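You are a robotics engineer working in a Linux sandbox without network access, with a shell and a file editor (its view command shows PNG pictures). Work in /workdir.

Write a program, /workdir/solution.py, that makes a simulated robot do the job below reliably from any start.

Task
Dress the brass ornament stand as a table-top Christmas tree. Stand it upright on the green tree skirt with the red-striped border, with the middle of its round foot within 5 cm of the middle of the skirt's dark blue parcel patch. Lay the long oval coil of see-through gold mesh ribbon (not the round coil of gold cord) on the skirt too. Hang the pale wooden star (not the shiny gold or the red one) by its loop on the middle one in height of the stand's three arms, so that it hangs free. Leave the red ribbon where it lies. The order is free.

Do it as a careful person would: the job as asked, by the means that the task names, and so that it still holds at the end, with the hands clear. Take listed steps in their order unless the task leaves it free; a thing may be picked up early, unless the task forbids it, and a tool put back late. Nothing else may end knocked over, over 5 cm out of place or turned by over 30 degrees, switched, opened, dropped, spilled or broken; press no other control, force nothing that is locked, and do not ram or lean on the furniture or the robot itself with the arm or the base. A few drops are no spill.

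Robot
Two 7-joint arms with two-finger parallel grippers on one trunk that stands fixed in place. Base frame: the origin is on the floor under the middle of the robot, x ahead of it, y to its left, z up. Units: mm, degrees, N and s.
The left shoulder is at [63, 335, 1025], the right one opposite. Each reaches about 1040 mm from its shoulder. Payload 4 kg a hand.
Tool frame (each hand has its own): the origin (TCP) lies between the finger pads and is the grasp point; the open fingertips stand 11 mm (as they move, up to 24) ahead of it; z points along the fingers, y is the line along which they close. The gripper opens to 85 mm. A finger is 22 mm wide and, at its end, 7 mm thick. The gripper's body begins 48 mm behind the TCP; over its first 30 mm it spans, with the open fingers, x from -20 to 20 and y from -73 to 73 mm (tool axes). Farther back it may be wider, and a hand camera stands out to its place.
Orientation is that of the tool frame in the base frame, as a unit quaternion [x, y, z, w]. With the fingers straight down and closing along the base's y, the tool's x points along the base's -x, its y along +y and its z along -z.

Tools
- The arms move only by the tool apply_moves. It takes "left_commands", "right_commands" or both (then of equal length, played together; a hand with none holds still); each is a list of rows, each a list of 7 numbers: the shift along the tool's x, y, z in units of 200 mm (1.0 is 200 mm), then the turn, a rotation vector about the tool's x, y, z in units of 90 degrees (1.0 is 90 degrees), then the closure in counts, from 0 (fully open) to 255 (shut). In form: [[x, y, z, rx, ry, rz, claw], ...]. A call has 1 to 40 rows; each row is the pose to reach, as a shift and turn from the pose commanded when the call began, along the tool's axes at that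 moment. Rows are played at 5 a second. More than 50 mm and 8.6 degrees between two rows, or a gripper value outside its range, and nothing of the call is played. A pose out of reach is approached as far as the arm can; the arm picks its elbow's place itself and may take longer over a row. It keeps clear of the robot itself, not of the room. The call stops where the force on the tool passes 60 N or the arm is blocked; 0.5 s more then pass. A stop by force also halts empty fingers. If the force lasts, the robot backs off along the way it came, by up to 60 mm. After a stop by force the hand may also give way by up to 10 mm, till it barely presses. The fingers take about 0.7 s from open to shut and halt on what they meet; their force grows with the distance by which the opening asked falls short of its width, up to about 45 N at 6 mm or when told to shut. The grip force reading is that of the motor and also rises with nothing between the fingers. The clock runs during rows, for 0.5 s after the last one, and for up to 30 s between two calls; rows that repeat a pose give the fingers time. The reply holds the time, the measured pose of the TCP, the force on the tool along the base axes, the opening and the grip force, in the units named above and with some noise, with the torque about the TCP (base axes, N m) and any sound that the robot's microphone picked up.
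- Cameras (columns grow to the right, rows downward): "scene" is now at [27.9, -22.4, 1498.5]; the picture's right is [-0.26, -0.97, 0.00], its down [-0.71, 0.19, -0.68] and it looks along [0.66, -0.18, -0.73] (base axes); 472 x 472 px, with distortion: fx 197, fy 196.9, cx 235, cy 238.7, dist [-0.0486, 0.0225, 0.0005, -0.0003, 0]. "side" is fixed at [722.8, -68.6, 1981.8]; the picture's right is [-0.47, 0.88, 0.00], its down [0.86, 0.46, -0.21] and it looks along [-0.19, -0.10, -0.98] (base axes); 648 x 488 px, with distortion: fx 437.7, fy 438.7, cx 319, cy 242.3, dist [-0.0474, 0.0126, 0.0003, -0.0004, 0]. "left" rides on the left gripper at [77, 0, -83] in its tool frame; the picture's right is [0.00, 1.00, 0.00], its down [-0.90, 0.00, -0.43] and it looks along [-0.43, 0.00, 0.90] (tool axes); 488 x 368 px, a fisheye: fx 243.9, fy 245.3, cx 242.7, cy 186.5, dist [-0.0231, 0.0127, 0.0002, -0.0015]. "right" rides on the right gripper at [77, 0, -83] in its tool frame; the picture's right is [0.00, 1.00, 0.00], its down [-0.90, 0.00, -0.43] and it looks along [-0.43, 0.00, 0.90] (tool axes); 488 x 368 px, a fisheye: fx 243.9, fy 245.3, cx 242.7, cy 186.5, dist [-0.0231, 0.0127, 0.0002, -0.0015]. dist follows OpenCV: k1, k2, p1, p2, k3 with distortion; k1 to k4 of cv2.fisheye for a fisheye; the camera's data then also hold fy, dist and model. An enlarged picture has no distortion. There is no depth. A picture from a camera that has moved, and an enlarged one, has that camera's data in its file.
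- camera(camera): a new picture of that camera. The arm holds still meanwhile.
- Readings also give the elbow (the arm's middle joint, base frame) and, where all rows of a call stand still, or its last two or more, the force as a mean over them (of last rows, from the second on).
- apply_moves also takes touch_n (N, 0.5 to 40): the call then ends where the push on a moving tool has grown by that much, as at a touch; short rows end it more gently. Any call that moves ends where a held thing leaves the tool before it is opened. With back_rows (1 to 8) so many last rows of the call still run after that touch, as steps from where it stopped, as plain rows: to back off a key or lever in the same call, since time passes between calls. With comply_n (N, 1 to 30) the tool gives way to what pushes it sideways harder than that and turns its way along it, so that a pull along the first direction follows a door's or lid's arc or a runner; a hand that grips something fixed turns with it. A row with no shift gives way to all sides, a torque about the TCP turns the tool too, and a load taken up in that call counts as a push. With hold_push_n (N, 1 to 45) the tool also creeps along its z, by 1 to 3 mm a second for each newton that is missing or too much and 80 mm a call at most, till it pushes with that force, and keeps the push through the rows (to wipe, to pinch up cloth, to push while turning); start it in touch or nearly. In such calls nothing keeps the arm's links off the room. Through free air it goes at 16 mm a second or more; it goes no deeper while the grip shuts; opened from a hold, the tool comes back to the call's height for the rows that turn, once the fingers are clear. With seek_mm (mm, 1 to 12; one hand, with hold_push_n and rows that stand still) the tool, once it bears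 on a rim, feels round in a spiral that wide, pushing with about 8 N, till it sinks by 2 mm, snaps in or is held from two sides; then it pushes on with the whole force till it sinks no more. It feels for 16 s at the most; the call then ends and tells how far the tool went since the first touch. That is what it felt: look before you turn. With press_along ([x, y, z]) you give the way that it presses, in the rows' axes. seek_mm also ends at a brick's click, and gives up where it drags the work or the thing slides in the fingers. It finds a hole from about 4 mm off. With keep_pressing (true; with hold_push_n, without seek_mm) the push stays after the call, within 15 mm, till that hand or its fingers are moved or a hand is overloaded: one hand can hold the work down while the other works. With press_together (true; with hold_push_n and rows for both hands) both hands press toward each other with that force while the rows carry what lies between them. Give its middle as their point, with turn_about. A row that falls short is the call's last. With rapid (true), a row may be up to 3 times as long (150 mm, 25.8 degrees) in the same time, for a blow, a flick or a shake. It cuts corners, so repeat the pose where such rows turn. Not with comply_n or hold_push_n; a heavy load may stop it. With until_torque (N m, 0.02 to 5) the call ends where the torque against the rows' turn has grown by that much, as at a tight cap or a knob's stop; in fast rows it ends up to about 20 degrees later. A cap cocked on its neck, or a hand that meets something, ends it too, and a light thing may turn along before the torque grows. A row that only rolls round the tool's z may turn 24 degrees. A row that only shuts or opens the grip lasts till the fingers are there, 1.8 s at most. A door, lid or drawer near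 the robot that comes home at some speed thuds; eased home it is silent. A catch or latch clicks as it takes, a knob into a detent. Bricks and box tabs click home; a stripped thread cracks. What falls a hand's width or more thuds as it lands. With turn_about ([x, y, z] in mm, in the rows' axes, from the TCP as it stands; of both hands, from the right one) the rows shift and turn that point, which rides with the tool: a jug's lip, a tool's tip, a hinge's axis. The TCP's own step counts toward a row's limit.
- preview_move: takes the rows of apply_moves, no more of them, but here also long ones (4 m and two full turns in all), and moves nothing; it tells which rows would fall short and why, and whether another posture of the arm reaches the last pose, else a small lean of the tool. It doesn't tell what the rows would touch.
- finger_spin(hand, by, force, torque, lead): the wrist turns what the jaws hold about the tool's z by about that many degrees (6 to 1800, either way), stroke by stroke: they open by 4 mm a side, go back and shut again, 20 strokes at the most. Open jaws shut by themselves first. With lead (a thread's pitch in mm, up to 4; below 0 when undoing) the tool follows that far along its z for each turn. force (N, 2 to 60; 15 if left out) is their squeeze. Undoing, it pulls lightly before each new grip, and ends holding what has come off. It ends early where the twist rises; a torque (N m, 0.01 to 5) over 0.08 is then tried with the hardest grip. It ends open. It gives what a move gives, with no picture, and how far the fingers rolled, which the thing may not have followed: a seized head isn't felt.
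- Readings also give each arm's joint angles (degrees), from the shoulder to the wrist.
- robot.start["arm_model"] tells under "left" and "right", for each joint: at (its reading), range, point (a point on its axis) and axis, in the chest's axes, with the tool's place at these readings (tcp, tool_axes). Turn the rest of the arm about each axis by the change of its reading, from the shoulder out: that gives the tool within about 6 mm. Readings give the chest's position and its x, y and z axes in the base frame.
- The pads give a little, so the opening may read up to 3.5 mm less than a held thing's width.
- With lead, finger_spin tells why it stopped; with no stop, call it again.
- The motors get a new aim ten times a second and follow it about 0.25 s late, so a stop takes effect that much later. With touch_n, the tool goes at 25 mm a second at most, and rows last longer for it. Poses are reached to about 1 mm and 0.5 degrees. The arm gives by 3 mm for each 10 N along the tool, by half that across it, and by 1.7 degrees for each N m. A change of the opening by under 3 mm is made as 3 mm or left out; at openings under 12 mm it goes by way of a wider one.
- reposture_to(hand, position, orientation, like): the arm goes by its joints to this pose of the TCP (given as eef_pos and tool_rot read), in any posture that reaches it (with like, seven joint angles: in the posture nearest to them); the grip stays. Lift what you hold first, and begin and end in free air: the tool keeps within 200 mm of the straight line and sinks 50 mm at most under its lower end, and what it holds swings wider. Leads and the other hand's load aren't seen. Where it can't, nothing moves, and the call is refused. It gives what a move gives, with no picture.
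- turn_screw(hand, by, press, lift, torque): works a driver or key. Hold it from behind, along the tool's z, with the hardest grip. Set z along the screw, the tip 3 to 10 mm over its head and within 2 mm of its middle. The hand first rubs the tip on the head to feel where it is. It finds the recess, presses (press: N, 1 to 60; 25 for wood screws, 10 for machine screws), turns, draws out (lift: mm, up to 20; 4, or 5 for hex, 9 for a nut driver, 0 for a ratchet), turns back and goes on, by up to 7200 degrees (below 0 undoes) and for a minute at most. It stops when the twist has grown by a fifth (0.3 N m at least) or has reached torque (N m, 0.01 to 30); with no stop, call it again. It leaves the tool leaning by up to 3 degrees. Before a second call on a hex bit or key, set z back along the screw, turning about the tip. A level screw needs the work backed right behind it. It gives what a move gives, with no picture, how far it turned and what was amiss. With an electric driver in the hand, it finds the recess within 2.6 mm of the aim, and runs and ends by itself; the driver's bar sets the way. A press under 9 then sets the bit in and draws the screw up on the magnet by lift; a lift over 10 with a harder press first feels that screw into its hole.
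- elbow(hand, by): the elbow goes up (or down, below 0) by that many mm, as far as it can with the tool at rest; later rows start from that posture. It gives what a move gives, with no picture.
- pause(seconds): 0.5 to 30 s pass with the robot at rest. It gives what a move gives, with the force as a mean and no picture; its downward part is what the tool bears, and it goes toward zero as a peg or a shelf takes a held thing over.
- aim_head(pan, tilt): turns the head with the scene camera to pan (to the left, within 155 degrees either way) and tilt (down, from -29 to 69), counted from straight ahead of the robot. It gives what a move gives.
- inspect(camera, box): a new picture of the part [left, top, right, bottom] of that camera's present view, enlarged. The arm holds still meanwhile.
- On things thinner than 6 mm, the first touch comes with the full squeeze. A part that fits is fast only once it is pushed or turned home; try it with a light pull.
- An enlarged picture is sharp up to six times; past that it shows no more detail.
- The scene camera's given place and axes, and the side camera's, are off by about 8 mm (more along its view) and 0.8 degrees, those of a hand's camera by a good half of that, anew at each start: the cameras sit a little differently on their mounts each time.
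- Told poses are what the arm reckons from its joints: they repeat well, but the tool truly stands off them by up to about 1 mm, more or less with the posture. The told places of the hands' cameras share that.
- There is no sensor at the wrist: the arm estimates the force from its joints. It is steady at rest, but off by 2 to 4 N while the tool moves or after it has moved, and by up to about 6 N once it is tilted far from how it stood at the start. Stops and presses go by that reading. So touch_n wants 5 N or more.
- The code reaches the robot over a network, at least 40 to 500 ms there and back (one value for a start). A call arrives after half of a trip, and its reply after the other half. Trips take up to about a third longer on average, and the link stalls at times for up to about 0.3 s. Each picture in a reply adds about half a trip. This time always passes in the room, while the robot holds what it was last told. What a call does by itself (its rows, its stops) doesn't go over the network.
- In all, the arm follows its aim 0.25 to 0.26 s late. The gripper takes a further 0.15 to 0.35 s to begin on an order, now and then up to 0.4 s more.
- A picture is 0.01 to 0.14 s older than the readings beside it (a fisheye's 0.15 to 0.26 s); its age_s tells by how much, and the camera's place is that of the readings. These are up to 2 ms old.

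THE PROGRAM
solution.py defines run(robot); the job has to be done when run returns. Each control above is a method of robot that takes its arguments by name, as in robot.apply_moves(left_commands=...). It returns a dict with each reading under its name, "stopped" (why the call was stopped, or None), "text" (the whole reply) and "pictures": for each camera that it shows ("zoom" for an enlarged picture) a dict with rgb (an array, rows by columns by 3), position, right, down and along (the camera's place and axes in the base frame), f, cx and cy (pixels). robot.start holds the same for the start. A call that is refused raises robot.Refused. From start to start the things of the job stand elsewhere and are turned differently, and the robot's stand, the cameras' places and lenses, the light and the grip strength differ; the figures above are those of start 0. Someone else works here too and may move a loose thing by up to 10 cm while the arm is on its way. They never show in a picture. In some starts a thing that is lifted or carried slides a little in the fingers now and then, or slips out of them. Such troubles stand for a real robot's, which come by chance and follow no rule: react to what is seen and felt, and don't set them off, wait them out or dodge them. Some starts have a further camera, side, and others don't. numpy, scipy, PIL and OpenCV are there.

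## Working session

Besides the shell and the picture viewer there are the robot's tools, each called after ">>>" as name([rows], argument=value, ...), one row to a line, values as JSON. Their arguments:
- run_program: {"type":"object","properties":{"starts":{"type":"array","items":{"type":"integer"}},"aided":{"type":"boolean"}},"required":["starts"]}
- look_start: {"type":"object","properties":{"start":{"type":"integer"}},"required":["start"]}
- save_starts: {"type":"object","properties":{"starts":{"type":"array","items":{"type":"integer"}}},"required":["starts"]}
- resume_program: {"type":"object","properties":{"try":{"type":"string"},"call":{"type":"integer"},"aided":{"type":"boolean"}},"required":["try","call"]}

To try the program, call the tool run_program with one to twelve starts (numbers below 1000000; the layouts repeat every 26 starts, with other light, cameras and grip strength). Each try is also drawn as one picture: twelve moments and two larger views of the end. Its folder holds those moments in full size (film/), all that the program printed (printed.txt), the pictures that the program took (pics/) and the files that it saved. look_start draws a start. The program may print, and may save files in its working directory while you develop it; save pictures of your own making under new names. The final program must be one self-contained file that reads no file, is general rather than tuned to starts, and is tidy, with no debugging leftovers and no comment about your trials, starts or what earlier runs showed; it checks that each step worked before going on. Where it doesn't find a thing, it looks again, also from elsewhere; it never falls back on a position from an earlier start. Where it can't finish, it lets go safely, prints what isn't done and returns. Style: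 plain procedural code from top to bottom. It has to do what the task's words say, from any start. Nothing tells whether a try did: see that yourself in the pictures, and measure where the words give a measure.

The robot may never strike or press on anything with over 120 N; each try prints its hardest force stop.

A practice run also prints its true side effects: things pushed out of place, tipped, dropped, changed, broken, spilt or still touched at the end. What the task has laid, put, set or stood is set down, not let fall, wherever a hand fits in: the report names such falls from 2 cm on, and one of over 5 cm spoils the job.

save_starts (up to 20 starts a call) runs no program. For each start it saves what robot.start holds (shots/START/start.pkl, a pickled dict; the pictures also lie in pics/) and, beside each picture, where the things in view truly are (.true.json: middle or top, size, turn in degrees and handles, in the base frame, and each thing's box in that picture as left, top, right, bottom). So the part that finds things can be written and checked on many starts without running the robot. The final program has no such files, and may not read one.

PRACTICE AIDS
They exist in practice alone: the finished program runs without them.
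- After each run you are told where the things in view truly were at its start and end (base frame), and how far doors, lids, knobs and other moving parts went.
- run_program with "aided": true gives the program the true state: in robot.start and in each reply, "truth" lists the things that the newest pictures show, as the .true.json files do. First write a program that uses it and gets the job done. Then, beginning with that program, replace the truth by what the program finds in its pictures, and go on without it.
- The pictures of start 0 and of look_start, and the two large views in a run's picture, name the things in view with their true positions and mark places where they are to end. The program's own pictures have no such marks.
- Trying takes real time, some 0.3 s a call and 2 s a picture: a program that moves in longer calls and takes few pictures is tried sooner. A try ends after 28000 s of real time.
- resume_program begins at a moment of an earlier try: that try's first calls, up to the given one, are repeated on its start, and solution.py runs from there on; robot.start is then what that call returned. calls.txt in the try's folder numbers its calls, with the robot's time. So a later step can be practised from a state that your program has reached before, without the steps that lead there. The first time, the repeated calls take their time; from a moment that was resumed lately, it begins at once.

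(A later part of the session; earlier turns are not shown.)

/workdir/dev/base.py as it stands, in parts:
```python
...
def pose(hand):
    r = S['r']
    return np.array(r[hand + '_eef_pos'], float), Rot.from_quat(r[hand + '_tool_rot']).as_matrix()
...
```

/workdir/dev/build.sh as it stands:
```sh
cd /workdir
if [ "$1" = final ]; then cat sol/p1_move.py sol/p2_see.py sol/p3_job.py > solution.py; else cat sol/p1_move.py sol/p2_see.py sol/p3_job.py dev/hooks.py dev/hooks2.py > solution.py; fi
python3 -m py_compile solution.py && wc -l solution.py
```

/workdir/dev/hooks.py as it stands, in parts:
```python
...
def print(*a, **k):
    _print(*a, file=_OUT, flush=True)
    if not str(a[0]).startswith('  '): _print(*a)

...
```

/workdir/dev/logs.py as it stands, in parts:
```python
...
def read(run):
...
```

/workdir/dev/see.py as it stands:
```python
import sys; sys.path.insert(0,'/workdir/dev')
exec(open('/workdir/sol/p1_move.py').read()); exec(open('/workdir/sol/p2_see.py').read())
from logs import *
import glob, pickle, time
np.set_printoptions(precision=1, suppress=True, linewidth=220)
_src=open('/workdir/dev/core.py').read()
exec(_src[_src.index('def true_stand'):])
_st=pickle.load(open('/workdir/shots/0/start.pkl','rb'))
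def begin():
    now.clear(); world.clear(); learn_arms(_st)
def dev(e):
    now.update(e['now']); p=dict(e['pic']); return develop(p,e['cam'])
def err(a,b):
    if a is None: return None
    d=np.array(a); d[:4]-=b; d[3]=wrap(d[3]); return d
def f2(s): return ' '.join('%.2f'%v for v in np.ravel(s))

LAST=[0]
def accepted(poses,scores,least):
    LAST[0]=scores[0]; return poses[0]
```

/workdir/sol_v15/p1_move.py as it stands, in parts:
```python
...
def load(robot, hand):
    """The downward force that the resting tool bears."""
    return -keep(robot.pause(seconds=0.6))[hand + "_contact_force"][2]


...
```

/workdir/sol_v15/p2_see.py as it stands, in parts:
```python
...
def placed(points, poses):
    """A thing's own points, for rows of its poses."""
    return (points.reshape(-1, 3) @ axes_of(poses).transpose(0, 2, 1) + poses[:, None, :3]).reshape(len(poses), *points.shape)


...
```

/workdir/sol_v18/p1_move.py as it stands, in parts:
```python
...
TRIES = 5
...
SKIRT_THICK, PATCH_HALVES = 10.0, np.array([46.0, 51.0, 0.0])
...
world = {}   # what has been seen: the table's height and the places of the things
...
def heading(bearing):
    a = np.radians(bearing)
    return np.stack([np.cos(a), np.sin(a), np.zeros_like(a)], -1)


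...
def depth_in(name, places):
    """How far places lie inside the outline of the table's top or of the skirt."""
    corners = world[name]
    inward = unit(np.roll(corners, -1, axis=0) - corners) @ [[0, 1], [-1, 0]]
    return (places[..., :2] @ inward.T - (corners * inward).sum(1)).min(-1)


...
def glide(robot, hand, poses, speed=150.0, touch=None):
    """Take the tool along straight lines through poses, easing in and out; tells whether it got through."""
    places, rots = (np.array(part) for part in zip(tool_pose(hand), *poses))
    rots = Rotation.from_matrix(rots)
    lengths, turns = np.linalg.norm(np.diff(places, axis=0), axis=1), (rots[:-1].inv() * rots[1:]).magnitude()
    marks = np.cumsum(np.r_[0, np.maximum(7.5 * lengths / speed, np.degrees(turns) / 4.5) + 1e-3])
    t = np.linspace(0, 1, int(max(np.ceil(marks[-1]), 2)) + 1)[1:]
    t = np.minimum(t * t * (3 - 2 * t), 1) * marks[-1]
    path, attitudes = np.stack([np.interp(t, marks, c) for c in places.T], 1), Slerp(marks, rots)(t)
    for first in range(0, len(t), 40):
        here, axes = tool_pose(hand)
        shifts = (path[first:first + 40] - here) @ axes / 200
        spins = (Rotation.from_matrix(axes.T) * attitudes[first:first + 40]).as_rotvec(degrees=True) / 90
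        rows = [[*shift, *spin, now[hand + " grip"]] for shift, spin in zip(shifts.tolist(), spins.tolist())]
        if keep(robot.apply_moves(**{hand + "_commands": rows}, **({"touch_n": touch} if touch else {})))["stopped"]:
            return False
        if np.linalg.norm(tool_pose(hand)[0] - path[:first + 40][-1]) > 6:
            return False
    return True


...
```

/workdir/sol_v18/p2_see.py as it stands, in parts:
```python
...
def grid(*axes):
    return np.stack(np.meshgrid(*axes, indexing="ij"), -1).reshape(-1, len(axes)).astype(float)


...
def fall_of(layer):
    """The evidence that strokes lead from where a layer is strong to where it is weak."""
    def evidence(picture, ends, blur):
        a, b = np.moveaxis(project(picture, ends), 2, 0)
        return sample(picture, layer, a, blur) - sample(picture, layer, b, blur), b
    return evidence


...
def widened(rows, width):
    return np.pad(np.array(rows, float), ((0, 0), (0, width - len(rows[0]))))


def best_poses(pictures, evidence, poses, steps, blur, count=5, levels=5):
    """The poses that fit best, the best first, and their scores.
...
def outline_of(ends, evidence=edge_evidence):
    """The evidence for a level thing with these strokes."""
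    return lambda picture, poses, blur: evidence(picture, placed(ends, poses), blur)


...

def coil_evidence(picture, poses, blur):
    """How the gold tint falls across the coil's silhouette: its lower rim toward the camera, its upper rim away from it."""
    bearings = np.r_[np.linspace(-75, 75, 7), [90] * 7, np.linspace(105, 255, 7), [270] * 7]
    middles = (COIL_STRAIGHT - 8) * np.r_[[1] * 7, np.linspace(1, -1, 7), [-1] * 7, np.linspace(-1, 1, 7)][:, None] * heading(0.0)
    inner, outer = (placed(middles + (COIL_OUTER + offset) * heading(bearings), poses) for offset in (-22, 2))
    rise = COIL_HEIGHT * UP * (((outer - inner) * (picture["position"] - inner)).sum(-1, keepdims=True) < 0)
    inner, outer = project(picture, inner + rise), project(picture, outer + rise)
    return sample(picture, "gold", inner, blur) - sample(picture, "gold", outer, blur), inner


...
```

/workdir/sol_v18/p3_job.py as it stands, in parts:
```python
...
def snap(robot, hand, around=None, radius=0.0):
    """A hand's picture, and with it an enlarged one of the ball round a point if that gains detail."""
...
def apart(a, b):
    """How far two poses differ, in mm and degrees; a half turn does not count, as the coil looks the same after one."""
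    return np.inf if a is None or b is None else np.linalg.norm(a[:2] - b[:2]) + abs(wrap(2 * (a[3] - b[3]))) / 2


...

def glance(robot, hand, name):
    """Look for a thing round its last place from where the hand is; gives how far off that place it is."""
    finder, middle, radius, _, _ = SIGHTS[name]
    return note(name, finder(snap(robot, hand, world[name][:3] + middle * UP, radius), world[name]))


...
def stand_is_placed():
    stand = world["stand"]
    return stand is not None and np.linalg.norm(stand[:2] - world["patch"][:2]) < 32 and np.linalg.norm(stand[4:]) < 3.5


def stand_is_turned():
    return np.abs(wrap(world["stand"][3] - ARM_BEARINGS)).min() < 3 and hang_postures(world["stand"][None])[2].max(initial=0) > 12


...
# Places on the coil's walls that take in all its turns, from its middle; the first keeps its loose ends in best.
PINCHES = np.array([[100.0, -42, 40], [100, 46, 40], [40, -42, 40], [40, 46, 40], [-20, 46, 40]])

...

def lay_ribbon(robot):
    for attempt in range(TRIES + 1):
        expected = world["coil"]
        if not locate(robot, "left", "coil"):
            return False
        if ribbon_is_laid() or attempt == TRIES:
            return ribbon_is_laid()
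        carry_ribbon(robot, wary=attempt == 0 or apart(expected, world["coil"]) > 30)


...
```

View /workdir/view/k2.png

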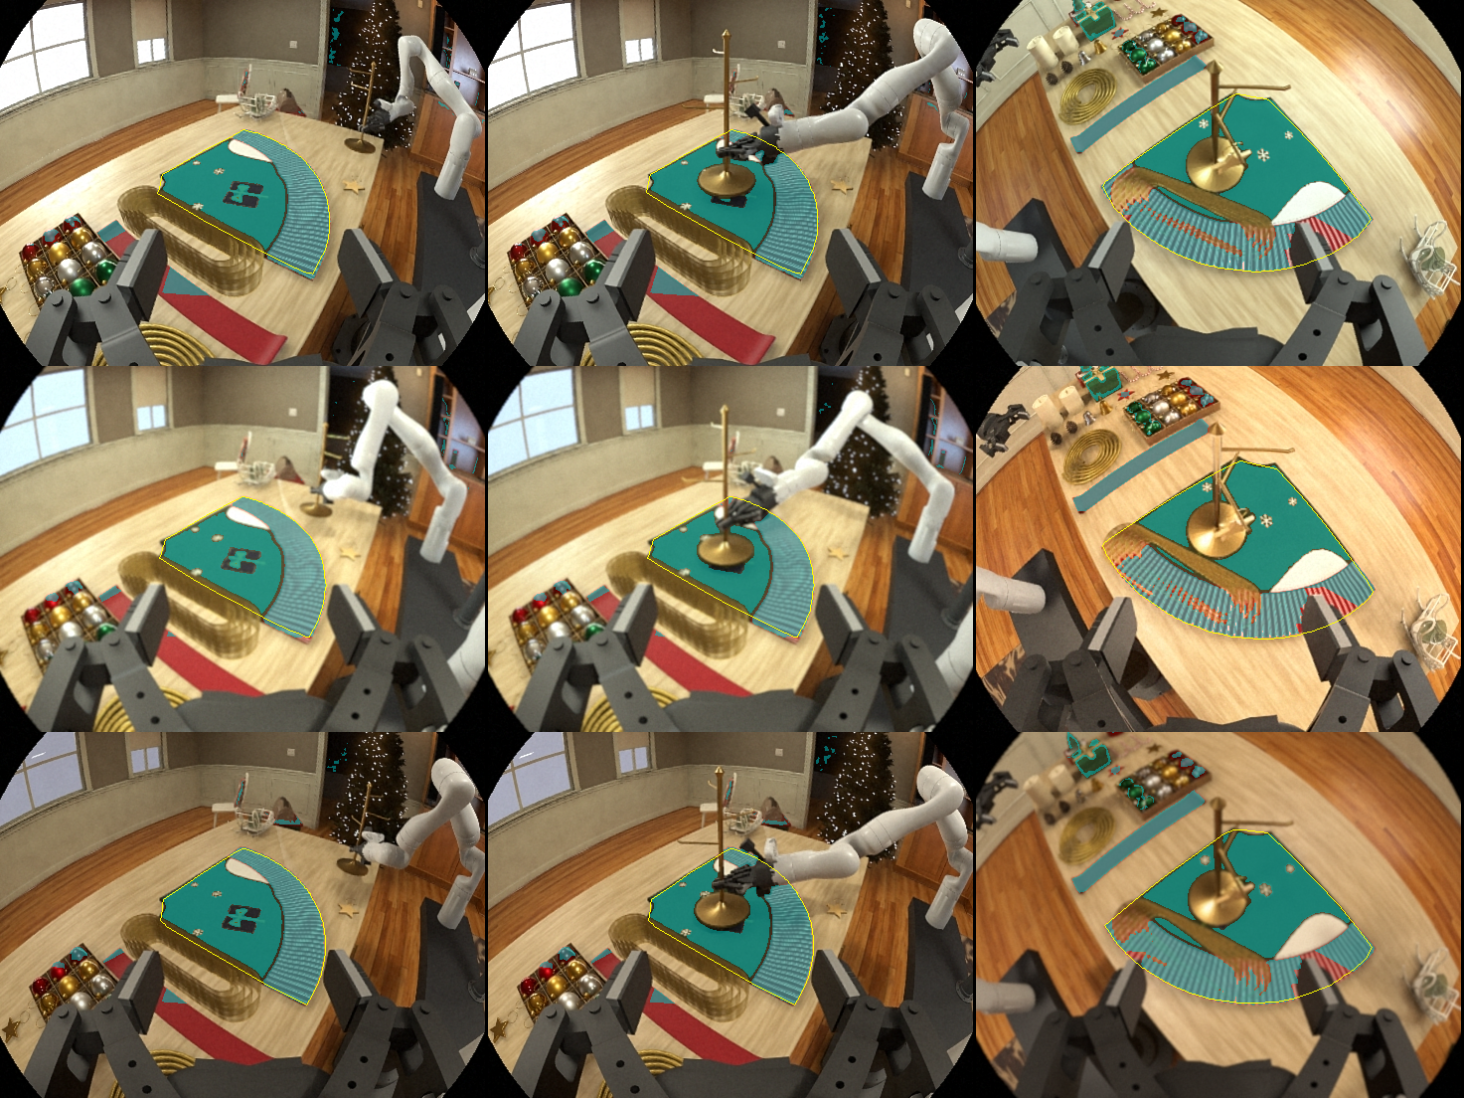

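```bash
cd /workdir && python3 - <<'EOF'
p='sol/p2_see.py'; s=open(p).read()
old='''def coil_evidence(picture, poses, blur):'''
new='''def follow_skirt(pictures):
    """Look for the skirt's outline round its last place; if it has been moved, the patch has gone with it."""
    last, rays, span = np.r_[world["patch"], 0], heading(np.arange(0.0, 360, 5)), np.arange(-120, 121, 15)
    reach = (depth_in("skirt", last[:3] + np.arange(600)[:, None, None] * rays) > 0).sum(0)
    spokes = (reach[:, None] + [-12, 12])[..., None] * rays[:, None]
    poses, scores = best_poses(pictures, outline_of(spokes, fall_of("skirt")), last + grid(span, span, [0], np.arange(-40, 41, 5)),
                               np.diag([15, 15, 0, 5])[[0, 1, 3]], 10, levels=3)
    if scores[0] > 0.5 and apart(poses[0], last) > 22:
        world.update(patch=poses[0, :3], skirt=placed(widened(world["skirt"] - last[:2], 3), poses[:1])[0, :, :2])
    return poses[0], scores[0]


def coil_evidence(picture, poses, blur):'''
assert s.count(old)==1
open(p,'w').write(s.replace(old,new))
EOF
grep -n "def apart" sol/*.py
cat > dev/k3.py <<'EOF'
exec(open('/workdir/dev/see.py').read()); exec(open('/workdir/sol/p3_job.py').read())
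import sys
rng=np.random.default_rng(0)
for run in sorted(glob.glob('runs/03[0-7]_*/log.pkl')):
    run=run[:-8]
    L=read(run); begin()
    a=[e for e in L if 'sight_sag' in e['tag'] and not e['zoom']]
    c=[e for e in L if e['cam']=='left' and e['tag'][-3:]==['locate','glance','snap']]
    if not a or not c: continue
    out=[]
    for e in L:
        if e['cam']=='left' and not e['zoom'] and e['n']<a[0]['n']: dev(e)
    for e in (a[0],a[-1],c[-1]):
        world.update({k:(None if v is None else np.copy(v)) for k,v in e['world'].items()}); P=dev(e); p0=world['patch'].copy(); s0=world['skirt'].copy()
        t=time.time(); pose,sc=follow_skirt([P]); t=time.time()-t
        d=rng.uniform(30,100)*heading(rng.uniform(0,360)); ang=rng.uniform(-25,25)
        world['patch']=p0+d; world['skirt']=placed(widened(s0-p0[:2],3),np.r_[p0+d,ang][None])[0,:,:2]
        pose2,sc2=follow_skirt([P])
        out.append('%4.1f %5.1f %.2f | %4.1f %5.1f %.2f'%(np.linalg.norm(pose[:3]-p0),pose[3],sc,np.linalg.norm(world['patch']-p0),pose2[3]+ang,sc2))
    print(run[5:],' || '.join(out),'%.1fs'%t,flush=True)
EOF
timeout 550 python3 dev/k3.py
```

```text
sol/p3_job.py:61:def apart(a, b):
030_start116 15.5   2.5 0.66 | 22.2   2.0 0.64 || 17.7   0.6 0.59 | 17.7   1.3 0.58 || 10.1   0.0 0.86 |  9.6  -0.3 0.86 0.1s
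030_start117 26.1  -0.6 0.83 | 25.1  -0.5 0.83 || 24.4   0.6 0.82 | 21.2   0.2 0.80 ||  5.9   0.6 0.85 |  7.5  -0.4 0.86 0.1s
030_start118 24.4   2.5 0.69 | 20.7   2.7 0.67 || 23.5   1.9 0.56 | 19.6   0.5 0.54 ||  8.4   0.0 0.87 |  8.4  -0.1 0.87 0.1s
030_start119 35.4   4.4 0.63 | 30.4   5.6 0.63 || 38.0   4.4 0.61 | 27.7   4.3 0.60 ||  7.5   0.0 0.69 |  8.2  -0.1 0.70 0.1s
030_start120 30.2   1.2 0.76 | 28.9  -0.8 0.74 || 26.2   0.0 0.68 | 31.6   2.3 0.66 || 13.5   0.0 0.86 | 12.7  -0.4 0.86 0.1s
030_start121 19.6  -0.6 0.86 | 20.1  -0.1 0.85 || 23.2   0.0 0.76 | 18.6  -0.6 0.77 ||  9.4   0.0 0.86 |  5.0  -0.8 0.85 0.1s
030_start123 11.4   0.6 0.84 | 11.1   0.0 0.81 ||  9.4   0.6 0.78 | 12.4   0.7 0.75 ||  9.4  -0.6 0.87 |  7.5  -1.1 0.87 0.1s
030_start124 20.7   0.0 0.83 | 19.2  -0.2 0.83 || 18.8  -0.6 0.79 | 17.9  -1.7 0.76 ||  4.2   0.6 0.90 |  5.0  -0.5 0.90 0.1s
030_start125 27.9   1.2 0.76 | 28.2   1.2 0.76 || 27.3   0.0 0.65 | 27.5   0.4 0.66 ||  2.7   0.0 0.60 |  7.5  -0.9 0.58 0.1s
030_start126  7.5   0.6 0.81 |  8.3   0.5 0.80 ||  7.7   0.0 0.75 |  6.2  -0.1 0.74 ||  5.9  -0.6 0.87 |  6.0   0.2 0.87 0.1s
030_start128  6.8   2.5 0.69 |  4.5   0.7 0.71 ||  5.3   0.6 0.59 |  5.0  -2.8 0.57 || 15.1  -0.6 0.83 | 12.7  -0.5 0.81 0.1s
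030_start129 17.3  -0.6 0.80 | 19.3  -0.3 0.80 || 17.0   0.0 0.72 | 17.6   0.2 0.71 ||  2.7  -0.6 0.85 |  2.3  -0.3 0.85 0.1s
032_start119 32.8   3.8 0.64 | 32.8   5.1 0.64 || 35.4   3.8 0.59 | 30.4   3.9 0.57 ||  5.9   0.0 0.91 |  7.8   0.8 0.91 0.1s
032_start121 21.4  -0.6 0.87 | 21.1  -1.0 0.87 || 17.8   0.6 0.79 | 20.5  -1.1 0.80 ||  5.6   1.2 0.89 |  3.9  -0.4 0.89 0.1s
033_start130 16.9   1.2 0.79 | 15.8   1.2 0.79 || 16.9   0.6 0.71 | 16.6   0.2 0.70 ||  7.7   0.0 0.91 |  7.7   0.0 0.91 0.1s
033_start131 32.0   1.9 0.69 | 34.8   0.7 0.66 || 37.7   1.9 0.55 | 36.8   0.8 0.55 ||  2.7   0.6 0.89 |  2.7  -0.2 0.89 0.1s
033_start132 16.0   0.6 0.88 | 16.9   1.5 0.88 || 17.3   0.0 0.73 | 16.4   0.2 0.72 ||  0.0   0.6 0.79 |  4.2   0.2 0.79 0.1s
033_start133 26.0   3.8 0.68 | 26.2   3.9 0.68 || 26.0   3.8 0.61 | 21.7   2.0 0.61 ||  7.5   0.0 0.90 |  8.2   0.9 0.88 0.1s
033_start134 16.9   0.6 0.79 | 19.2   0.7 0.77 || 18.8   0.6 0.73 | 20.2   0.7 0.72 ||  5.6   0.0 0.90 |  4.1  -0.3 0.90 0.1s
033_start135 25.2   2.5 0.61 | 34.0   3.5 0.62 || 23.5   1.9 0.50 | 33.2   2.8 0.50 ||  5.9   0.0 0.88 |  7.2   0.5 0.87 0.1s
033_start136 17.7   0.0 0.87 | 17.4  -0.4 0.85 || 18.5  -0.6 0.78 | 18.4  -1.0 0.76 ||  1.9  -0.6 0.88 |  5.7   0.6 0.88 0.1s
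033_start137  8.4   0.6 0.81 |  7.2   0.7 0.79 ||  8.4   0.6 0.74 |  8.5   1.0 0.74 ||  9.6   0.6 0.89 |  7.5   0.5 0.90 0.1s
033_start138 17.3   0.6 0.84 |  9.6  -0.3 0.86 || 11.4  -1.2 0.78 | 10.0  -0.2 0.79 ||  9.6  -0.6 0.90 |  4.0  -0.6 0.89 0.1s
033_start139 30.9   1.2 0.69 | 38.3   0.3 0.67 || 38.7   2.5 0.48 | 42.5   0.6 0.51 || 13.3   0.0 0.88 | 12.1  -0.2 0.88 0.1s
033_start140 19.6   0.6 0.87 | 20.7   1.3 0.85 || 17.8   1.2 0.70 | 18.6   0.1 0.69 ||  8.4   0.6 0.87 |  6.9   0.3 0.89 0.1s
033_start141 20.2   0.6 0.83 | 19.0   0.7 0.83 || 19.6   0.0 0.60 | 18.3  -0.1 0.59 ||  1.9   0.0 0.85 |  3.6  -0.5 0.85 0.1s
034_start123  9.4   0.6 0.83 |  8.2   1.1 0.82 || 11.2   0.0 0.75 |  8.9  -0.6 0.74 ||  5.3   0.6 0.90 |  4.7   0.7 0.90 0.1s
034_start133 25.5   3.8 0.66 | 26.2   3.9 0.66 || 28.1   3.8 0.60 | 23.4   2.0 0.60 ||  6.8   0.0 0.86 |  6.5   0.7 0.86 0.1s
034_start135 24.4   3.1 0.62 | 24.9   2.4 0.63 || 23.5   2.5 0.52 | 23.5   2.5 0.53 ||  4.2   1.2 0.89 |  6.9   0.6 0.90 0.1s
034_start136 19.3   0.0 0.88 | 20.8   0.6 0.86 || 21.0  -0.6 0.76 | 21.9  -0.4 0.74 ||  2.7   0.0 0.92 |  4.1   0.0 0.92 0.1s
034_start137  7.7   0.6 0.82 |  7.9   0.1 0.83 ||  7.5   0.0 0.76 |  7.9   0.3 0.75 ||  5.6   0.6 0.91 |  2.7  -0.4 0.91 0.1s
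034_start141 17.8   0.6 0.85 | 15.4   0.8 0.84 || 21.4   0.0 0.61 | 19.7  -1.2 0.60 ||  0.0  -0.6 0.85 |  4.8   0.9 0.85 0.1s
035_start135 20.2   2.5 0.61 | 20.6   2.7 0.62 || 20.2   2.5 0.51 | 35.2   0.2 0.49 ||  9.6   0.6 0.90 | 10.3   1.1 0.88 0.1s
035_start137 27.7   3.1 0.65 | 20.4   3.1 0.65 || 21.9   2.5 0.60 | 20.5   3.3 0.60 ||  3.8  -0.6 0.90 |  7.1   0.0 0.90 0.1s
035_start141 18.5   0.6 0.82 | 19.6   1.7 0.83 || 19.6  -0.6 0.62 | 20.8  -1.0 0.62 ||  5.6   0.0 0.90 |  4.7   0.7 0.89 0.1s
036_start116 16.0   2.5 0.65 | 21.0   2.8 0.66 || 13.7   2.5 0.60 | 18.1   1.3 0.61 ||  5.3   0.0 0.91 |  3.8  -0.1 0.89 0.1s
036_start118 21.9   1.9 0.68 | 20.5   1.9 0.67 || 24.4   2.5 0.57 | 19.0   0.2 0.55 ||  5.6   0.6 0.92 |  5.6   0.6 0.92 0.1s
036_start120 32.4   1.2 0.75 | 31.4   1.0 0.75 || 30.5   0.6 0.62 | 34.6   1.1 0.60 || 10.1   0.6 0.94 | 10.5   0.6 0.94 0.1s
036_start124 25.0   1.2 0.85 | 21.3  -0.1 0.85 || 21.0   0.0 0.80 | 19.8  -1.3 0.78 ||  2.7   0.0 0.89 |  3.7   0.6 0.89 0.1s
036_start126  7.5   0.6 0.81 |  6.8   0.4 0.81 ||  9.4   1.2 0.75 |  8.6   0.8 0.75 ||  5.9   0.6 0.89 |  4.0   0.7 0.87 0.1s
037_start116 17.8   2.5 0.66 | 16.2   1.3 0.67 || 20.2   2.5 0.59 | 18.6   2.8 0.59 ||  5.9   0.6 0.89 |  5.7   0.7 0.91 0.1s
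037_start118 24.4   2.5 0.69 | 24.4   2.2 0.69 || 26.8   2.5 0.55 | 19.5  -0.3 0.52 ||  2.7  -0.6 0.84 |  3.2  -0.5 0.85 0.1s
037_start123 11.2   0.0 0.83 | 11.8   0.2 0.82 || 11.2   0.0 0.74 |  9.3  -1.9 0.71 ||  6.8   0.6 0.92 |  5.4   0.2 0.91 0.1s
037_start124 21.4   0.0 0.83 | 18.9   0.3 0.83 || 19.1  -0.6 0.75 | 19.3  -0.4 0.75 ||  1.9   1.2 0.89 |  4.1   0.8 0.90 0.1s
037_start126  7.5   0.6 0.80 |  8.0   0.7 0.81 ||  7.7   0.0 0.74 |  8.7   0.0 0.75 ||  0.0  -0.6 0.88 |  2.9  -0.1 0.89 0.1s
037_start128  5.3   2.5 0.69 |  4.2   1.5 0.70 ||  2.7  -2.5 0.59 |  3.8  -2.7 0.59 || 11.4   0.0 0.87 | 12.3  -0.0 0.86 0.1s
```

```bash
cd /workdir && cat > dev/k4.py <<'EOF'
exec(open('/workdir/dev/see.py').read()); exec(open('/workdir/sol/p3_job.py').read())
import sys
rng=np.random.default_rng(0)
for run in sorted(glob.glob('runs/03[0-7]_*/log.pkl')):
    run=run[:-8]
    L=read(run); begin()
    out=[]
    for i,e in enumerate(L):
        if e['zoom']: continue
        if e['cam']!='right': continue
        if not(e['tag'][-3:]==['locate','glance','snap'] and 'place_stand' in e['tag'] and i+1<len(L)):
            if i<4: dev(e)
            continue
        world.update({k:(None if v is None else np.copy(v)) for k,v in e['world'].items()}); P=dev(e); p0=world['patch'].copy(); s0=world['skirt'].copy()
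        on=np.linalg.norm(world['stand'][:2]-p0[:2])<60
        pose,sc=follow_skirt([P])
        d=rng.uniform(30,100)*heading(rng.uniform(0,360)); ang=rng.uniform(-25,25)
        world['patch']=p0+d; world['skirt']=placed(widened(s0-p0[:2],3),np.r_[p0+d,ang][None])[0,:,:2]
        pose2,sc2=follow_skirt([P])
        out.append('%s %4.1f %4.1f %.2f / %4.1f %.2f'%('on ' if on else 'off',np.linalg.norm(pose[:3]-p0),pose[3],sc,np.linalg.norm(pose2[:3]-p0),sc2))
    print(run[5:],' | '.join(out),flush=True)
EOF
python3 - <<'EOF'
import sys; sys.path.insert(0,'/workdir/dev')
import pickle
L=pickle.load(open('/workdir/runs/033_start133/log.pkl','rb'))
print([e['tag'] for e in L if e['cam' if 'cam' in e else 'n'] in (22,88,91,151)])
EOF
```

```text
[['g', 'place_stand', 'g', 'locate', 'glance', 'snap'], ['g', 'place_stand', 'g', 'locate', 'glance', 'snap'], ['g', 'hang_star', 'g', 'locate', 'glance', 'snap'], ['g', 'place_stand', 'g', 'locate', 'glance', 'snap']]
```

```bash
cd /workdir && timeout 550 python3 dev/k4.py
```

```text
030_start116 off  6.8  0.6 0.83 /  8.8 0.84 | on   9.6 -0.6 0.78 / 12.4 0.78 | on   6.8 -0.6 0.86 /  9.0 0.83
030_start117 off  3.8  0.0 0.57 /  5.4 0.57 | on   4.2 -0.6 0.78 /  8.5 0.76 | on   5.3 -0.6 0.79 / 10.9 0.77 | on   5.9  0.0 0.86 /  7.7 0.87
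030_start118 off  2.7 -0.6 0.67 /  4.3 0.67 | on   0.0  0.6 0.87 /  0.0 0.87 | on   6.8  0.6 0.86 /  1.8 0.87
030_start119 off  6.8 -1.2 0.68 /  7.1 0.68 | on   2.7  0.6 0.86 /  3.4 0.86 | on   7.5  0.6 0.81 /  4.8 0.81
030_start120 off  9.6  0.0 0.66 / 12.7 0.64 | on   4.2  0.0 0.90 /  7.6 0.91 | on   8.4  0.0 0.76 / 10.5 0.74 | on   8.4  0.6 0.87 /  9.5 0.88
030_start121 off  7.5  0.6 0.75 / 10.5 0.76 | on   6.8  0.6 0.74 /  8.5 0.72 | on   8.4  0.0 0.76 / 10.5 0.75 | on   9.4  0.6 0.76 /  6.1 0.76 | on   8.0  0.6 0.76 /  5.5 0.76 | on   5.9  0.0 0.77 /  3.6 0.75 | on   3.8  0.0 0.86 /  2.9 0.86 | on   2.7 -0.6 0.86 /  2.7 0.85 | on   8.0  1.2 0.83 /  4.6 0.84
030_start123 off  4.2  0.0 0.82 /  6.7 0.83 | on   5.6  0.6 0.87 /  3.1 0.86 | on   5.3  1.2 0.81 /  4.1 0.80
030_start124 off  5.3  0.6 0.57 /  2.0 0.55 | on   4.2  0.0 0.74 /  4.8 0.73 | on   5.6  0.6 0.88 /  4.0 0.88
030_start125 off 10.1  0.6 0.48 /  9.4 0.48 | on   8.0  0.6 0.90 / 10.2 0.90 | on   7.7  1.2 0.81 /  6.5 0.82
030_start126 off  5.9  0.0 0.88 /  6.8 0.89 | on   2.7  0.6 0.74 /  0.8 0.74 | on   0.0  1.2 0.79 /  2.4 0.79
030_start128 off 10.1  0.6 0.60 / 12.5 0.59 | on   6.8  0.0 0.86 /  7.3 0.87 | on   4.2  1.2 0.83 /  2.8 0.83
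030_start129 off 15.1  1.2 0.56 / 14.8 0.56 | on   1.9  0.6 0.83 /  1.3 0.83 | on   1.9 -0.6 0.80 /  1.5 0.79
032_start119 off  8.0 -0.6 0.67 /  7.0 0.67 | on   4.2 -1.2 0.75 /  1.1 0.74 | on   2.7 -0.6 0.83 /  5.0 0.80
032_start121 off 12.0  1.2 0.75 / 11.0 0.75 | on   1.9 -0.6 0.85 /  5.3 0.85 | on   1.9  0.0 0.85 /  3.2 0.86 | on   5.9  1.9 0.81 /  5.8 0.81
033_start130 off  4.2  0.6 0.74 /  2.6 0.75 | on   4.2  0.0 0.72 /  3.6 0.72 | on   2.7  0.0 0.79 /  3.6 0.77 | on   2.7  0.6 0.83 /  2.8 0.84
033_start131 off 10.1  0.6 0.67 /  8.3 0.67 | on   9.4  0.0 0.88 /  7.5 0.88 | on   5.9  0.0 0.89 /  4.5 0.87 | on  10.1  1.2 0.83 /  8.6 0.82
033_start132 off  2.7  0.0 0.74 /  1.9 0.73 | on   5.9  0.0 0.69 /  6.9 0.71 | on   6.8  0.6 0.85 /  5.7 0.85 | on   6.8  0.6 0.77 /  4.6 0.77
033_start133 off  6.8  0.6 0.71 /  9.2 0.71 | on   5.3  0.6 0.80 /  2.3 0.79 | on   1.9  0.6 0.74 /  1.6 0.75
033_start134 off  7.7 -0.6 0.54 /  2.2 0.53 | on   6.8 -0.6 0.74 /  6.8 0.74 | on   2.7  0.0 0.87 /  2.2 0.88 | on   7.7  0.6 0.81 /  5.4 0.83
033_start135 off  3.8  0.0 0.85 /  6.1 0.85 | on   0.0  0.0 0.80 /  1.0 0.81 | on   0.0  0.0 0.84 /  1.8 0.85
033_start136 off 13.3  0.6 0.80 / 12.2 0.79 | on   1.9 -0.6 0.80 /  3.6 0.79 | on   5.6  0.0 0.82 /  6.7 0.83
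033_start137 off  5.6  0.0 0.70 /  5.6 0.71 | on   7.5  0.6 0.76 /  7.8 0.75 | on   7.7  1.2 0.83 /  6.7 0.83
033_start138 off  3.8  0.6 0.73 /  5.5 0.73 | on   1.9 -0.6 0.83 /  1.5 0.83 | on   6.8  0.6 0.84 /  7.3 0.84 | on   6.8 -0.6 0.68 / 13.3 0.67 | on   6.8  0.6 0.83 /  3.6 0.83
033_start139 off  8.4 -0.6 0.49 / 11.6 0.50 | on  13.1  0.0 0.84 / 11.8 0.83 | on  13.3 -0.6 0.90 / 12.7 0.90 | on  12.6  0.0 0.81 / 11.6 0.80
033_start140 off  1.9 -0.6 0.61 /  1.0 0.60 | on   6.8 -0.6 0.84 /  6.4 0.84 | on   5.3 -0.6 0.84 /  7.5 0.83 | on   8.4 -0.6 0.78 /  6.5 0.79
033_start141 off  4.2  0.0 0.64 /  6.4 0.62 | on   3.8  0.0 0.82 /  6.8 0.81 | on   4.2  0.6 0.76 /  3.1 0.75
034_start123 off  5.3  0.0 0.81 /  6.5 0.82 | on   1.9  0.6 0.90 /  1.9 0.90 | on   3.8  0.6 0.90 /  0.9 0.88
034_start133 off  8.0  0.6 0.72 /  7.6 0.72 | on   2.7  0.6 0.79 /  4.7 0.79 | on   1.9  0.0 0.79 /  3.5 0.81
034_start135 off  5.9  0.6 0.85 /  6.1 0.84 | on   3.8  1.2 0.80 /  2.1 0.80 | on   3.8  0.6 0.90 /  2.7 0.90
034_start136 off 13.3  0.6 0.79 / 12.8 0.80 | on   4.2 -0.6 0.81 /  6.1 0.81 | on   6.8  1.2 0.87 /  6.6 0.86
034_start137 off  7.5  0.0 0.71 / 10.2 0.70 | on   7.5  0.6 0.75 /  7.3 0.75 | on   2.7 -0.6 0.90 /  2.8 0.91
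034_start141 off  4.2  0.0 0.63 /  4.5 0.63 | on   4.2  0.6 0.82 /  4.8 0.81 | on   4.2  0.0 0.81 /  4.6 0.80
035_start135 off  5.6  0.0 0.86 /  8.2 0.86 | on   2.7 -0.6 0.81 /  4.3 0.82 | on   6.8  0.6 0.83 /  7.6 0.85
035_start137 off  7.5 -0.6 0.71 /  5.1 0.72 | on   7.5  0.0 0.75 /  8.1 0.75 | on   5.6  0.0 0.82 /  0.9 0.82
035_start141 off  6.8  0.6 0.63 /  6.6 0.62 | on   5.9  0.6 0.81 /  5.4 0.81 | on   4.2  0.0 0.76 /  3.2 0.76
036_start116 off  5.6  0.6 0.83 /  6.7 0.83 | off 11.9  0.0 0.91 /  9.7 0.91 | on   9.6 -0.6 0.78 / 11.7 0.76 | on   5.6  0.6 0.81 /  6.9 0.81
036_start118 off  5.9  0.0 0.66 /  6.9 0.67 | off  1.9 -0.6 0.66 /  2.7 0.65 | on   3.8  0.0 0.87 /  2.0 0.87 | on   4.2  0.6 0.86 /  0.2 0.86
036_start120 off  9.6  0.0 0.66 / 11.7 0.65 | off  4.2  1.2 0.90 /  0.3 0.89 | on   4.2  0.6 0.91 /  1.6 0.88 | on   1.9  0.6 0.89 /  3.1 0.89 | on   6.8  0.6 0.86 /  3.1 0.83
036_start124 off  8.0  1.2 0.58 /  4.2 0.57 | off  3.8 -0.6 0.50 /  3.5 0.48 | on   3.8  0.6 0.87 /  1.1 0.86 | on   5.6  0.6 0.82 /  6.2 0.83
036_start126 off  8.0  0.6 0.88 /  5.9 0.89 | off  6.8  0.0 0.87 /  8.6 0.87 | on   1.9  0.6 0.74 /  1.2 0.74 | on   1.9  1.2 0.82 /  1.3 0.81
037_start116 off  7.7  0.6 0.83 /  7.1 0.83 | on  13.3  0.6 0.78 /  9.4 0.76 | on  10.1  0.6 0.80 /  7.7 0.80
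037_start118 off  4.2  0.0 0.66 /  4.0 0.66 | on   0.0  0.0 0.87 /  6.0 0.86 | on   2.7  0.6 0.81 /  1.1 0.80
037_start123 off  8.0  0.0 0.81 /  7.0 0.81 | on   3.8  0.6 0.90 /  0.8 0.89 | on   1.9  0.6 0.90 /  1.2 0.88
037_start124 off  8.0  1.2 0.58 /  6.5 0.58 | on   3.8  0.6 0.87 /  2.9 0.85 | on   4.2  1.2 0.82 /  2.6 0.82
037_start126 off  6.8  0.6 0.88 /  6.9 0.87 | on   0.0  0.6 0.73 /  1.9 0.73 | on   1.9  1.2 0.80 /  0.3 0.81
037_start128 off 10.9  0.6 0.61 / 12.1 0.59 | on   5.3  0.6 0.88 /  7.0 0.89 | on   7.5  0.6 0.85 /  7.1 0.83
```

```bash
cd /workdir && cp sol_v18/p2_see.py sol/p2_see.py && python3 - <<'EOF'
p='sol/p3_job.py'; s=open(p).read()

old='''def glance(robot, hand, name):'''
new='''def follow_skirt(pictures):
    """Look for the skirt's outline round its last place; if it has been moved, the patch has gone with it."""
    last, rays, span = np.r_[world["patch"], 0], heading(np.arange(0.0, 360, 5)), np.arange(-120, 121, 15)
    reach = (depth_in("skirt", last[:3] + np.arange(600)[:, None, None] * rays) > 0).sum(0)
    spokes = (reach[:, None] + [-12, 12])[..., None] * rays[:, None]
    poses, scores = best_poses(pictures, outline_of(spokes, fall_of("skirt")), last + grid(span, span, [0], np.arange(-40, 41, 5)),
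                               np.diag([15, 15, 0, 5])[[0, 1, 3]], 10, levels=3)
    if scores[0] > 0.6 and apart(poses[0], last) > 22:
        world.update(patch=poses[0, :3], skirt=placed(widened(world["skirt"] - last[:2], 3), poses[:1])[0, :, :2])


def glance(robot, hand, name):'''
assert s.count(old)==1; s=s.replace(old,new)

old='''            return False
        if stand_is_placed() and (dressed or stand_is_turned()) or attempt == TRIES:'''
new='''            return False
        follow_skirt(snap(robot, "right"))
        if stand_is_placed() and (dressed or stand_is_turned()) or attempt == TRIES:'''
assert s.count(old)==1; s=s.replace(old,new)

old='''def lay_ribbon(robot):
'''
new='''def lay_ribbon(robot):
    if stand_is_placed():   # seen from near by, its foot tells the skirt's height better than the patch did
        world["patch"][2], world["table"] = world["stand"][2], world["stand"][2] - SKIRT_THICK
'''
assert s.count(old)==1; s=s.replace(old,new)

old='''PINCHES = np.array([[100.0, -42, 40], [100, 46, 40], [40, -42, 40], [40, 46, 40], [-20, 46, 40]])'''
new='''PINCHES = np.array([[100.0, -42, 42], [100, 46, 42], [40, -42, 42], [40, 46, 42], [-20, 46, 42]])'''
assert s.count(old)==1; s=s.replace(old,new)
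open(p,'w').write(s)
EOF
diff -r sol sol_v18; cat > dev/skirtmoved.py <<'EOF'

# ---- practice only: falsify the belief about the skirt once, as if it had been moved after the last look
_follow = follow_skirt
_N = [0]
def follow_skirt(pictures):
    before = world['patch'].copy()
    _follow(pictures)
    print('follow: patch', before, '->', world['patch'])
    _N[0] += 1
    if _N[0] == 1:
        d = np.array([-30.0, -70.0, 0])
        world['patch'] = world['patch'] + d; world['skirt'] = world['skirt'] + d[:2]
        print('belief shifted by', d)
EOF
cat sol/p1_move.py sol/p2_see.py sol/p3_job.py dev/skirtmoved.py > solution.py && python3 -m py_compile solution.py
```

```text
diff -r sol/p3_job.py sol_v18/p3_job.py
72,82d71
< def follow_skirt(pictures):
<     """Look for the skirt's outline round its last place; if it has been moved, the patch has gone with it."""
<     last, rays, span = np.r_[world["patch"], 0], heading(np.arange(0.0, 360, 5)), np.arange(-120, 121, 15)
<     reach = (depth_in("skirt", last[:3] + np.arange(600)[:, None, None] * rays) > 0).sum(0)
<     spokes = (reach[:, None] + [-12, 12])[..., None] * rays[:, None]
<     poses, scores = best_poses(pictures, outline_of(spokes, fall_of("skirt")), last + grid(span, span, [0], np.arange(-40, 41, 5)),
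<                                np.diag([15, 15, 0, 5])[[0, 1, 3]], 10, levels=3)
<     if scores[0] > 0.6 and apart(poses[0], last) > 22:
<         world.update(patch=poses[0, :3], skirt=placed(widened(world["skirt"] - last[:2], 3), poses[:1])[0, :, :2])
< 
< 
256d244
<         follow_skirt(snap(robot, "right"))
407c395
< PINCHES = np.array([[100.0, -42, 42], [100, 46, 42], [40, -42, 42], [40, 46, 42], [-20, 46, 42]])
---
> PINCHES = np.array([[100.0, -42, 40], [100, 46, 40], [40, -42, 40], [40, 46, 40], [-20, 46, 40]])
487,488d474
<     if stand_is_placed():   # seen from near by, its foot tells the skirt's height better than the patch did
<         world["patch"][2], world["table"] = world["stand"][2], world["stand"][2] - SKIRT_THICK
```

>>> run_program(starts=[156,170])

```text
start 156: the program ran to its end; ended at 387 s after 215 calls; force stops 0; side effects: none; picture: runs/050_start156/film.png
truly, at the start (base frame, mm): brass ornament stand middle [489.0, -442.0, 952.0], turned -144.0 degrees; tree skirt middle [726.0, 65.0, 766.0], its own corners [[579.0, -86.0, 771.0], [580.0, -86.0, 776.0], [579.0, -86.0, 762.0], [579.0, -86.0, 767.0]], 26% lying open; gold wired mesh ribbon middle [708.0, 381.0, 792.0], its own corners [[570.0, 375.0, 760.0], [570.0, 375.0, 823.0], [731.0, 442.0, 823.0], [731.0, 442.0, 760.0]], 14% lying open; wooden star ornament middle [430.0, -103.0, 764.0], turned 180.0 degrees; middle arm of the stand top [536.0, -486.0, 1022.0], turned 61.0 degrees
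truly, at the end (base frame, mm): brass ornament stand middle [726.0, 150.0, 962.0], turned 144.0 degrees; tree skirt middle [726.0, 65.0, 766.0], its own corners [[579.0, -86.0, 771.0], [580.0, -86.0, 776.0], [579.0, -86.0, 762.0], [579.0, -86.0, 767.0]], 26% lying open; gold wired mesh ribbon middle [579.0, 96.0, 805.0], its own corners [[650.0, -27.0, 771.0], [650.0, -27.0, 834.0], [504.0, 82.0, 841.0], [503.0, 83.0, 778.0]], 16% lying open; wooden star ornament middle [698.0, 87.0, 978.0], turned -13.0 degrees; middle arm of the stand top [699.0, 92.0, 1032.0], turned -11.0 degrees; gold cord garland middle [514.0, 647.0, 765.0]; red ribbon middle [646.0, 481.0, 762.0], its own corners [[875.0, 512.0, 767.0], [875.0, 449.0, 767.0], [413.0, 449.0, 762.0], [413.0, 512.0, 762.0]], 38% lying open
truly, parts that move: right back drawer slides from 0 (shut) to 320 (open) mm: 0 at the start, 0 to 0 on the way, 0 at the end; middle back drawer slides from 0 (shut) to 320 (open) mm: 0 at the start, 0 to 0 on the way, 0 at the end
follow: patch [694.6875 158.125  762.4   ] -> [694.6875 158.125  762.4   ]
belief shifted by [-30. -70.   0.]
follow: patch [664.6875  88.125  762.4   ] -> [696.5625 155.625  762.4   ]
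follow: patch [696.5625 155.625  762.4   ] -> [696.5625 155.625  762.4   ]
follow: patch [696.5625     155.625      769.66276553] -> [696.5625     155.625      769.66276553]

start 170: the program ran to its end; ended at 412 s after 215 calls; force stops 0; side effects: none; picture: runs/050_start170/film.png
truly, at the start (base frame, mm): brass ornament stand middle [556.0, -444.0, 952.0], turned 68.0 degrees; tree skirt middle [676.0, 65.0, 766.0], its own corners [[529.0, -86.0, 771.0], [530.0, -86.0, 776.0], [529.0, -86.0, 762.0], [529.0, -86.0, 767.0]], 26% lying open; gold wired mesh ribbon middle [658.0, 381.0, 792.0], its own corners [[520.0, 375.0, 760.0], [520.0, 375.0, 823.0], [681.0, 442.0, 823.0], [681.0, 442.0, 760.0]], 14% lying open; wooden star ornament middle [380.0, -103.0, 764.0], turned 180.0 degrees; middle arm of the stand top [493.0, -432.0, 1022.0], turned -87.0 degrees
truly, at the end (base frame, mm): brass ornament stand middle [660.0, 148.0, 962.0], turned 144.0 degrees; tree skirt middle [676.0, 65.0, 766.0], its own corners [[529.0, -86.0, 771.0], [530.0, -86.0, 776.0], [529.0, -86.0, 762.0], [529.0, -86.0, 767.0]], 26% lying open; gold wired mesh ribbon middle [512.0, 87.0, 806.0], its own corners [[582.0, -37.0, 772.0], [585.0, -35.0, 835.0], [442.0, 71.0, 840.0], [434.0, 69.0, 778.0]], 17% lying open; wooden star ornament middle [633.0, 91.0, 978.0], turned -10.0 degrees; middle arm of the stand top [633.0, 90.0, 1032.0], turned -11.0 degrees; gold cord garland middle [464.0, 647.0, 765.0]; red ribbon middle [596.0, 481.0, 762.0], its own corners [[825.0, 512.0, 767.0], [825.0, 449.0, 767.0], [363.0, 449.0, 762.0], [363.0, 512.0, 762.0]], 38% lying open; pine cone ornament middle [375.0, 830.0, 810.0], turned -90.0 degrees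; pine cone ornament middle [450.0, 830.0, 810.0], turned -90.0 degrees; banded green bauble middle [668.0, 575.0, 798.0], turned -135.0 degrees; silver bell ornament middle [525.0, 830.0, 806.0], turned -90.0 degrees; matte green bauble middle [668.0, 646.0, 798.0], turned -135.0 degrees
truly, parts that move: right back drawer slides from 0 (shut) to 320 (open) mm: 0 at the start, 0 to 0 on the way, 0 at the end; middle back drawer slides from 0 (shut) to 320 (open) mm: 0 at the start, 0 to 0 on the way, 0 at the end
follow: patch [635.625  155.9375 781.55  ] -> [635.625  155.9375 781.55  ]
belief shifted by [-30. -70.   0.]
follow: patch [605.625   85.9375 781.55  ] -> [631.875  153.4375 781.55  ]
follow: patch [631.875  153.4375 781.55  ] -> [631.875  153.4375 781.55  ]
follow: patch [631.875  153.4375 781.55  ] -> [631.875  153.4375 781.55  ]
follow: patch [631.875      153.4375     769.90142305] -> [631.875      153.4375     769.90142305]
```

```bash
cd /workdir && bash dev/build.sh final && cp solution.py dev/final_v19.py && rm -rf sol_v19 && cp -r sol sol_v19 && md5sum solution.py && grep -c "practice" solution.py; awk '{ if (length($0) > 140) print FILENAME": "FNR": "length($0) }' solution.py; cat dev/foot.py
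```

```text
1278 solution.py
0876e728f1f56f4a31abee6172078291  solution.py
0
import sys, numpy as np
for l in sys.stdin:
    n, sx, sy, yaw, kx, ky = map(float, l.split())
    foot = np.array([sx, sy]) + 17.5*np.array([np.cos(np.radians(yaw)), np.sin(np.radians(yaw))])
    print(int(n), 'foot to patch %.0f mm' % np.linalg.norm(foot - [kx-34, ky+84]), end='; ')
```

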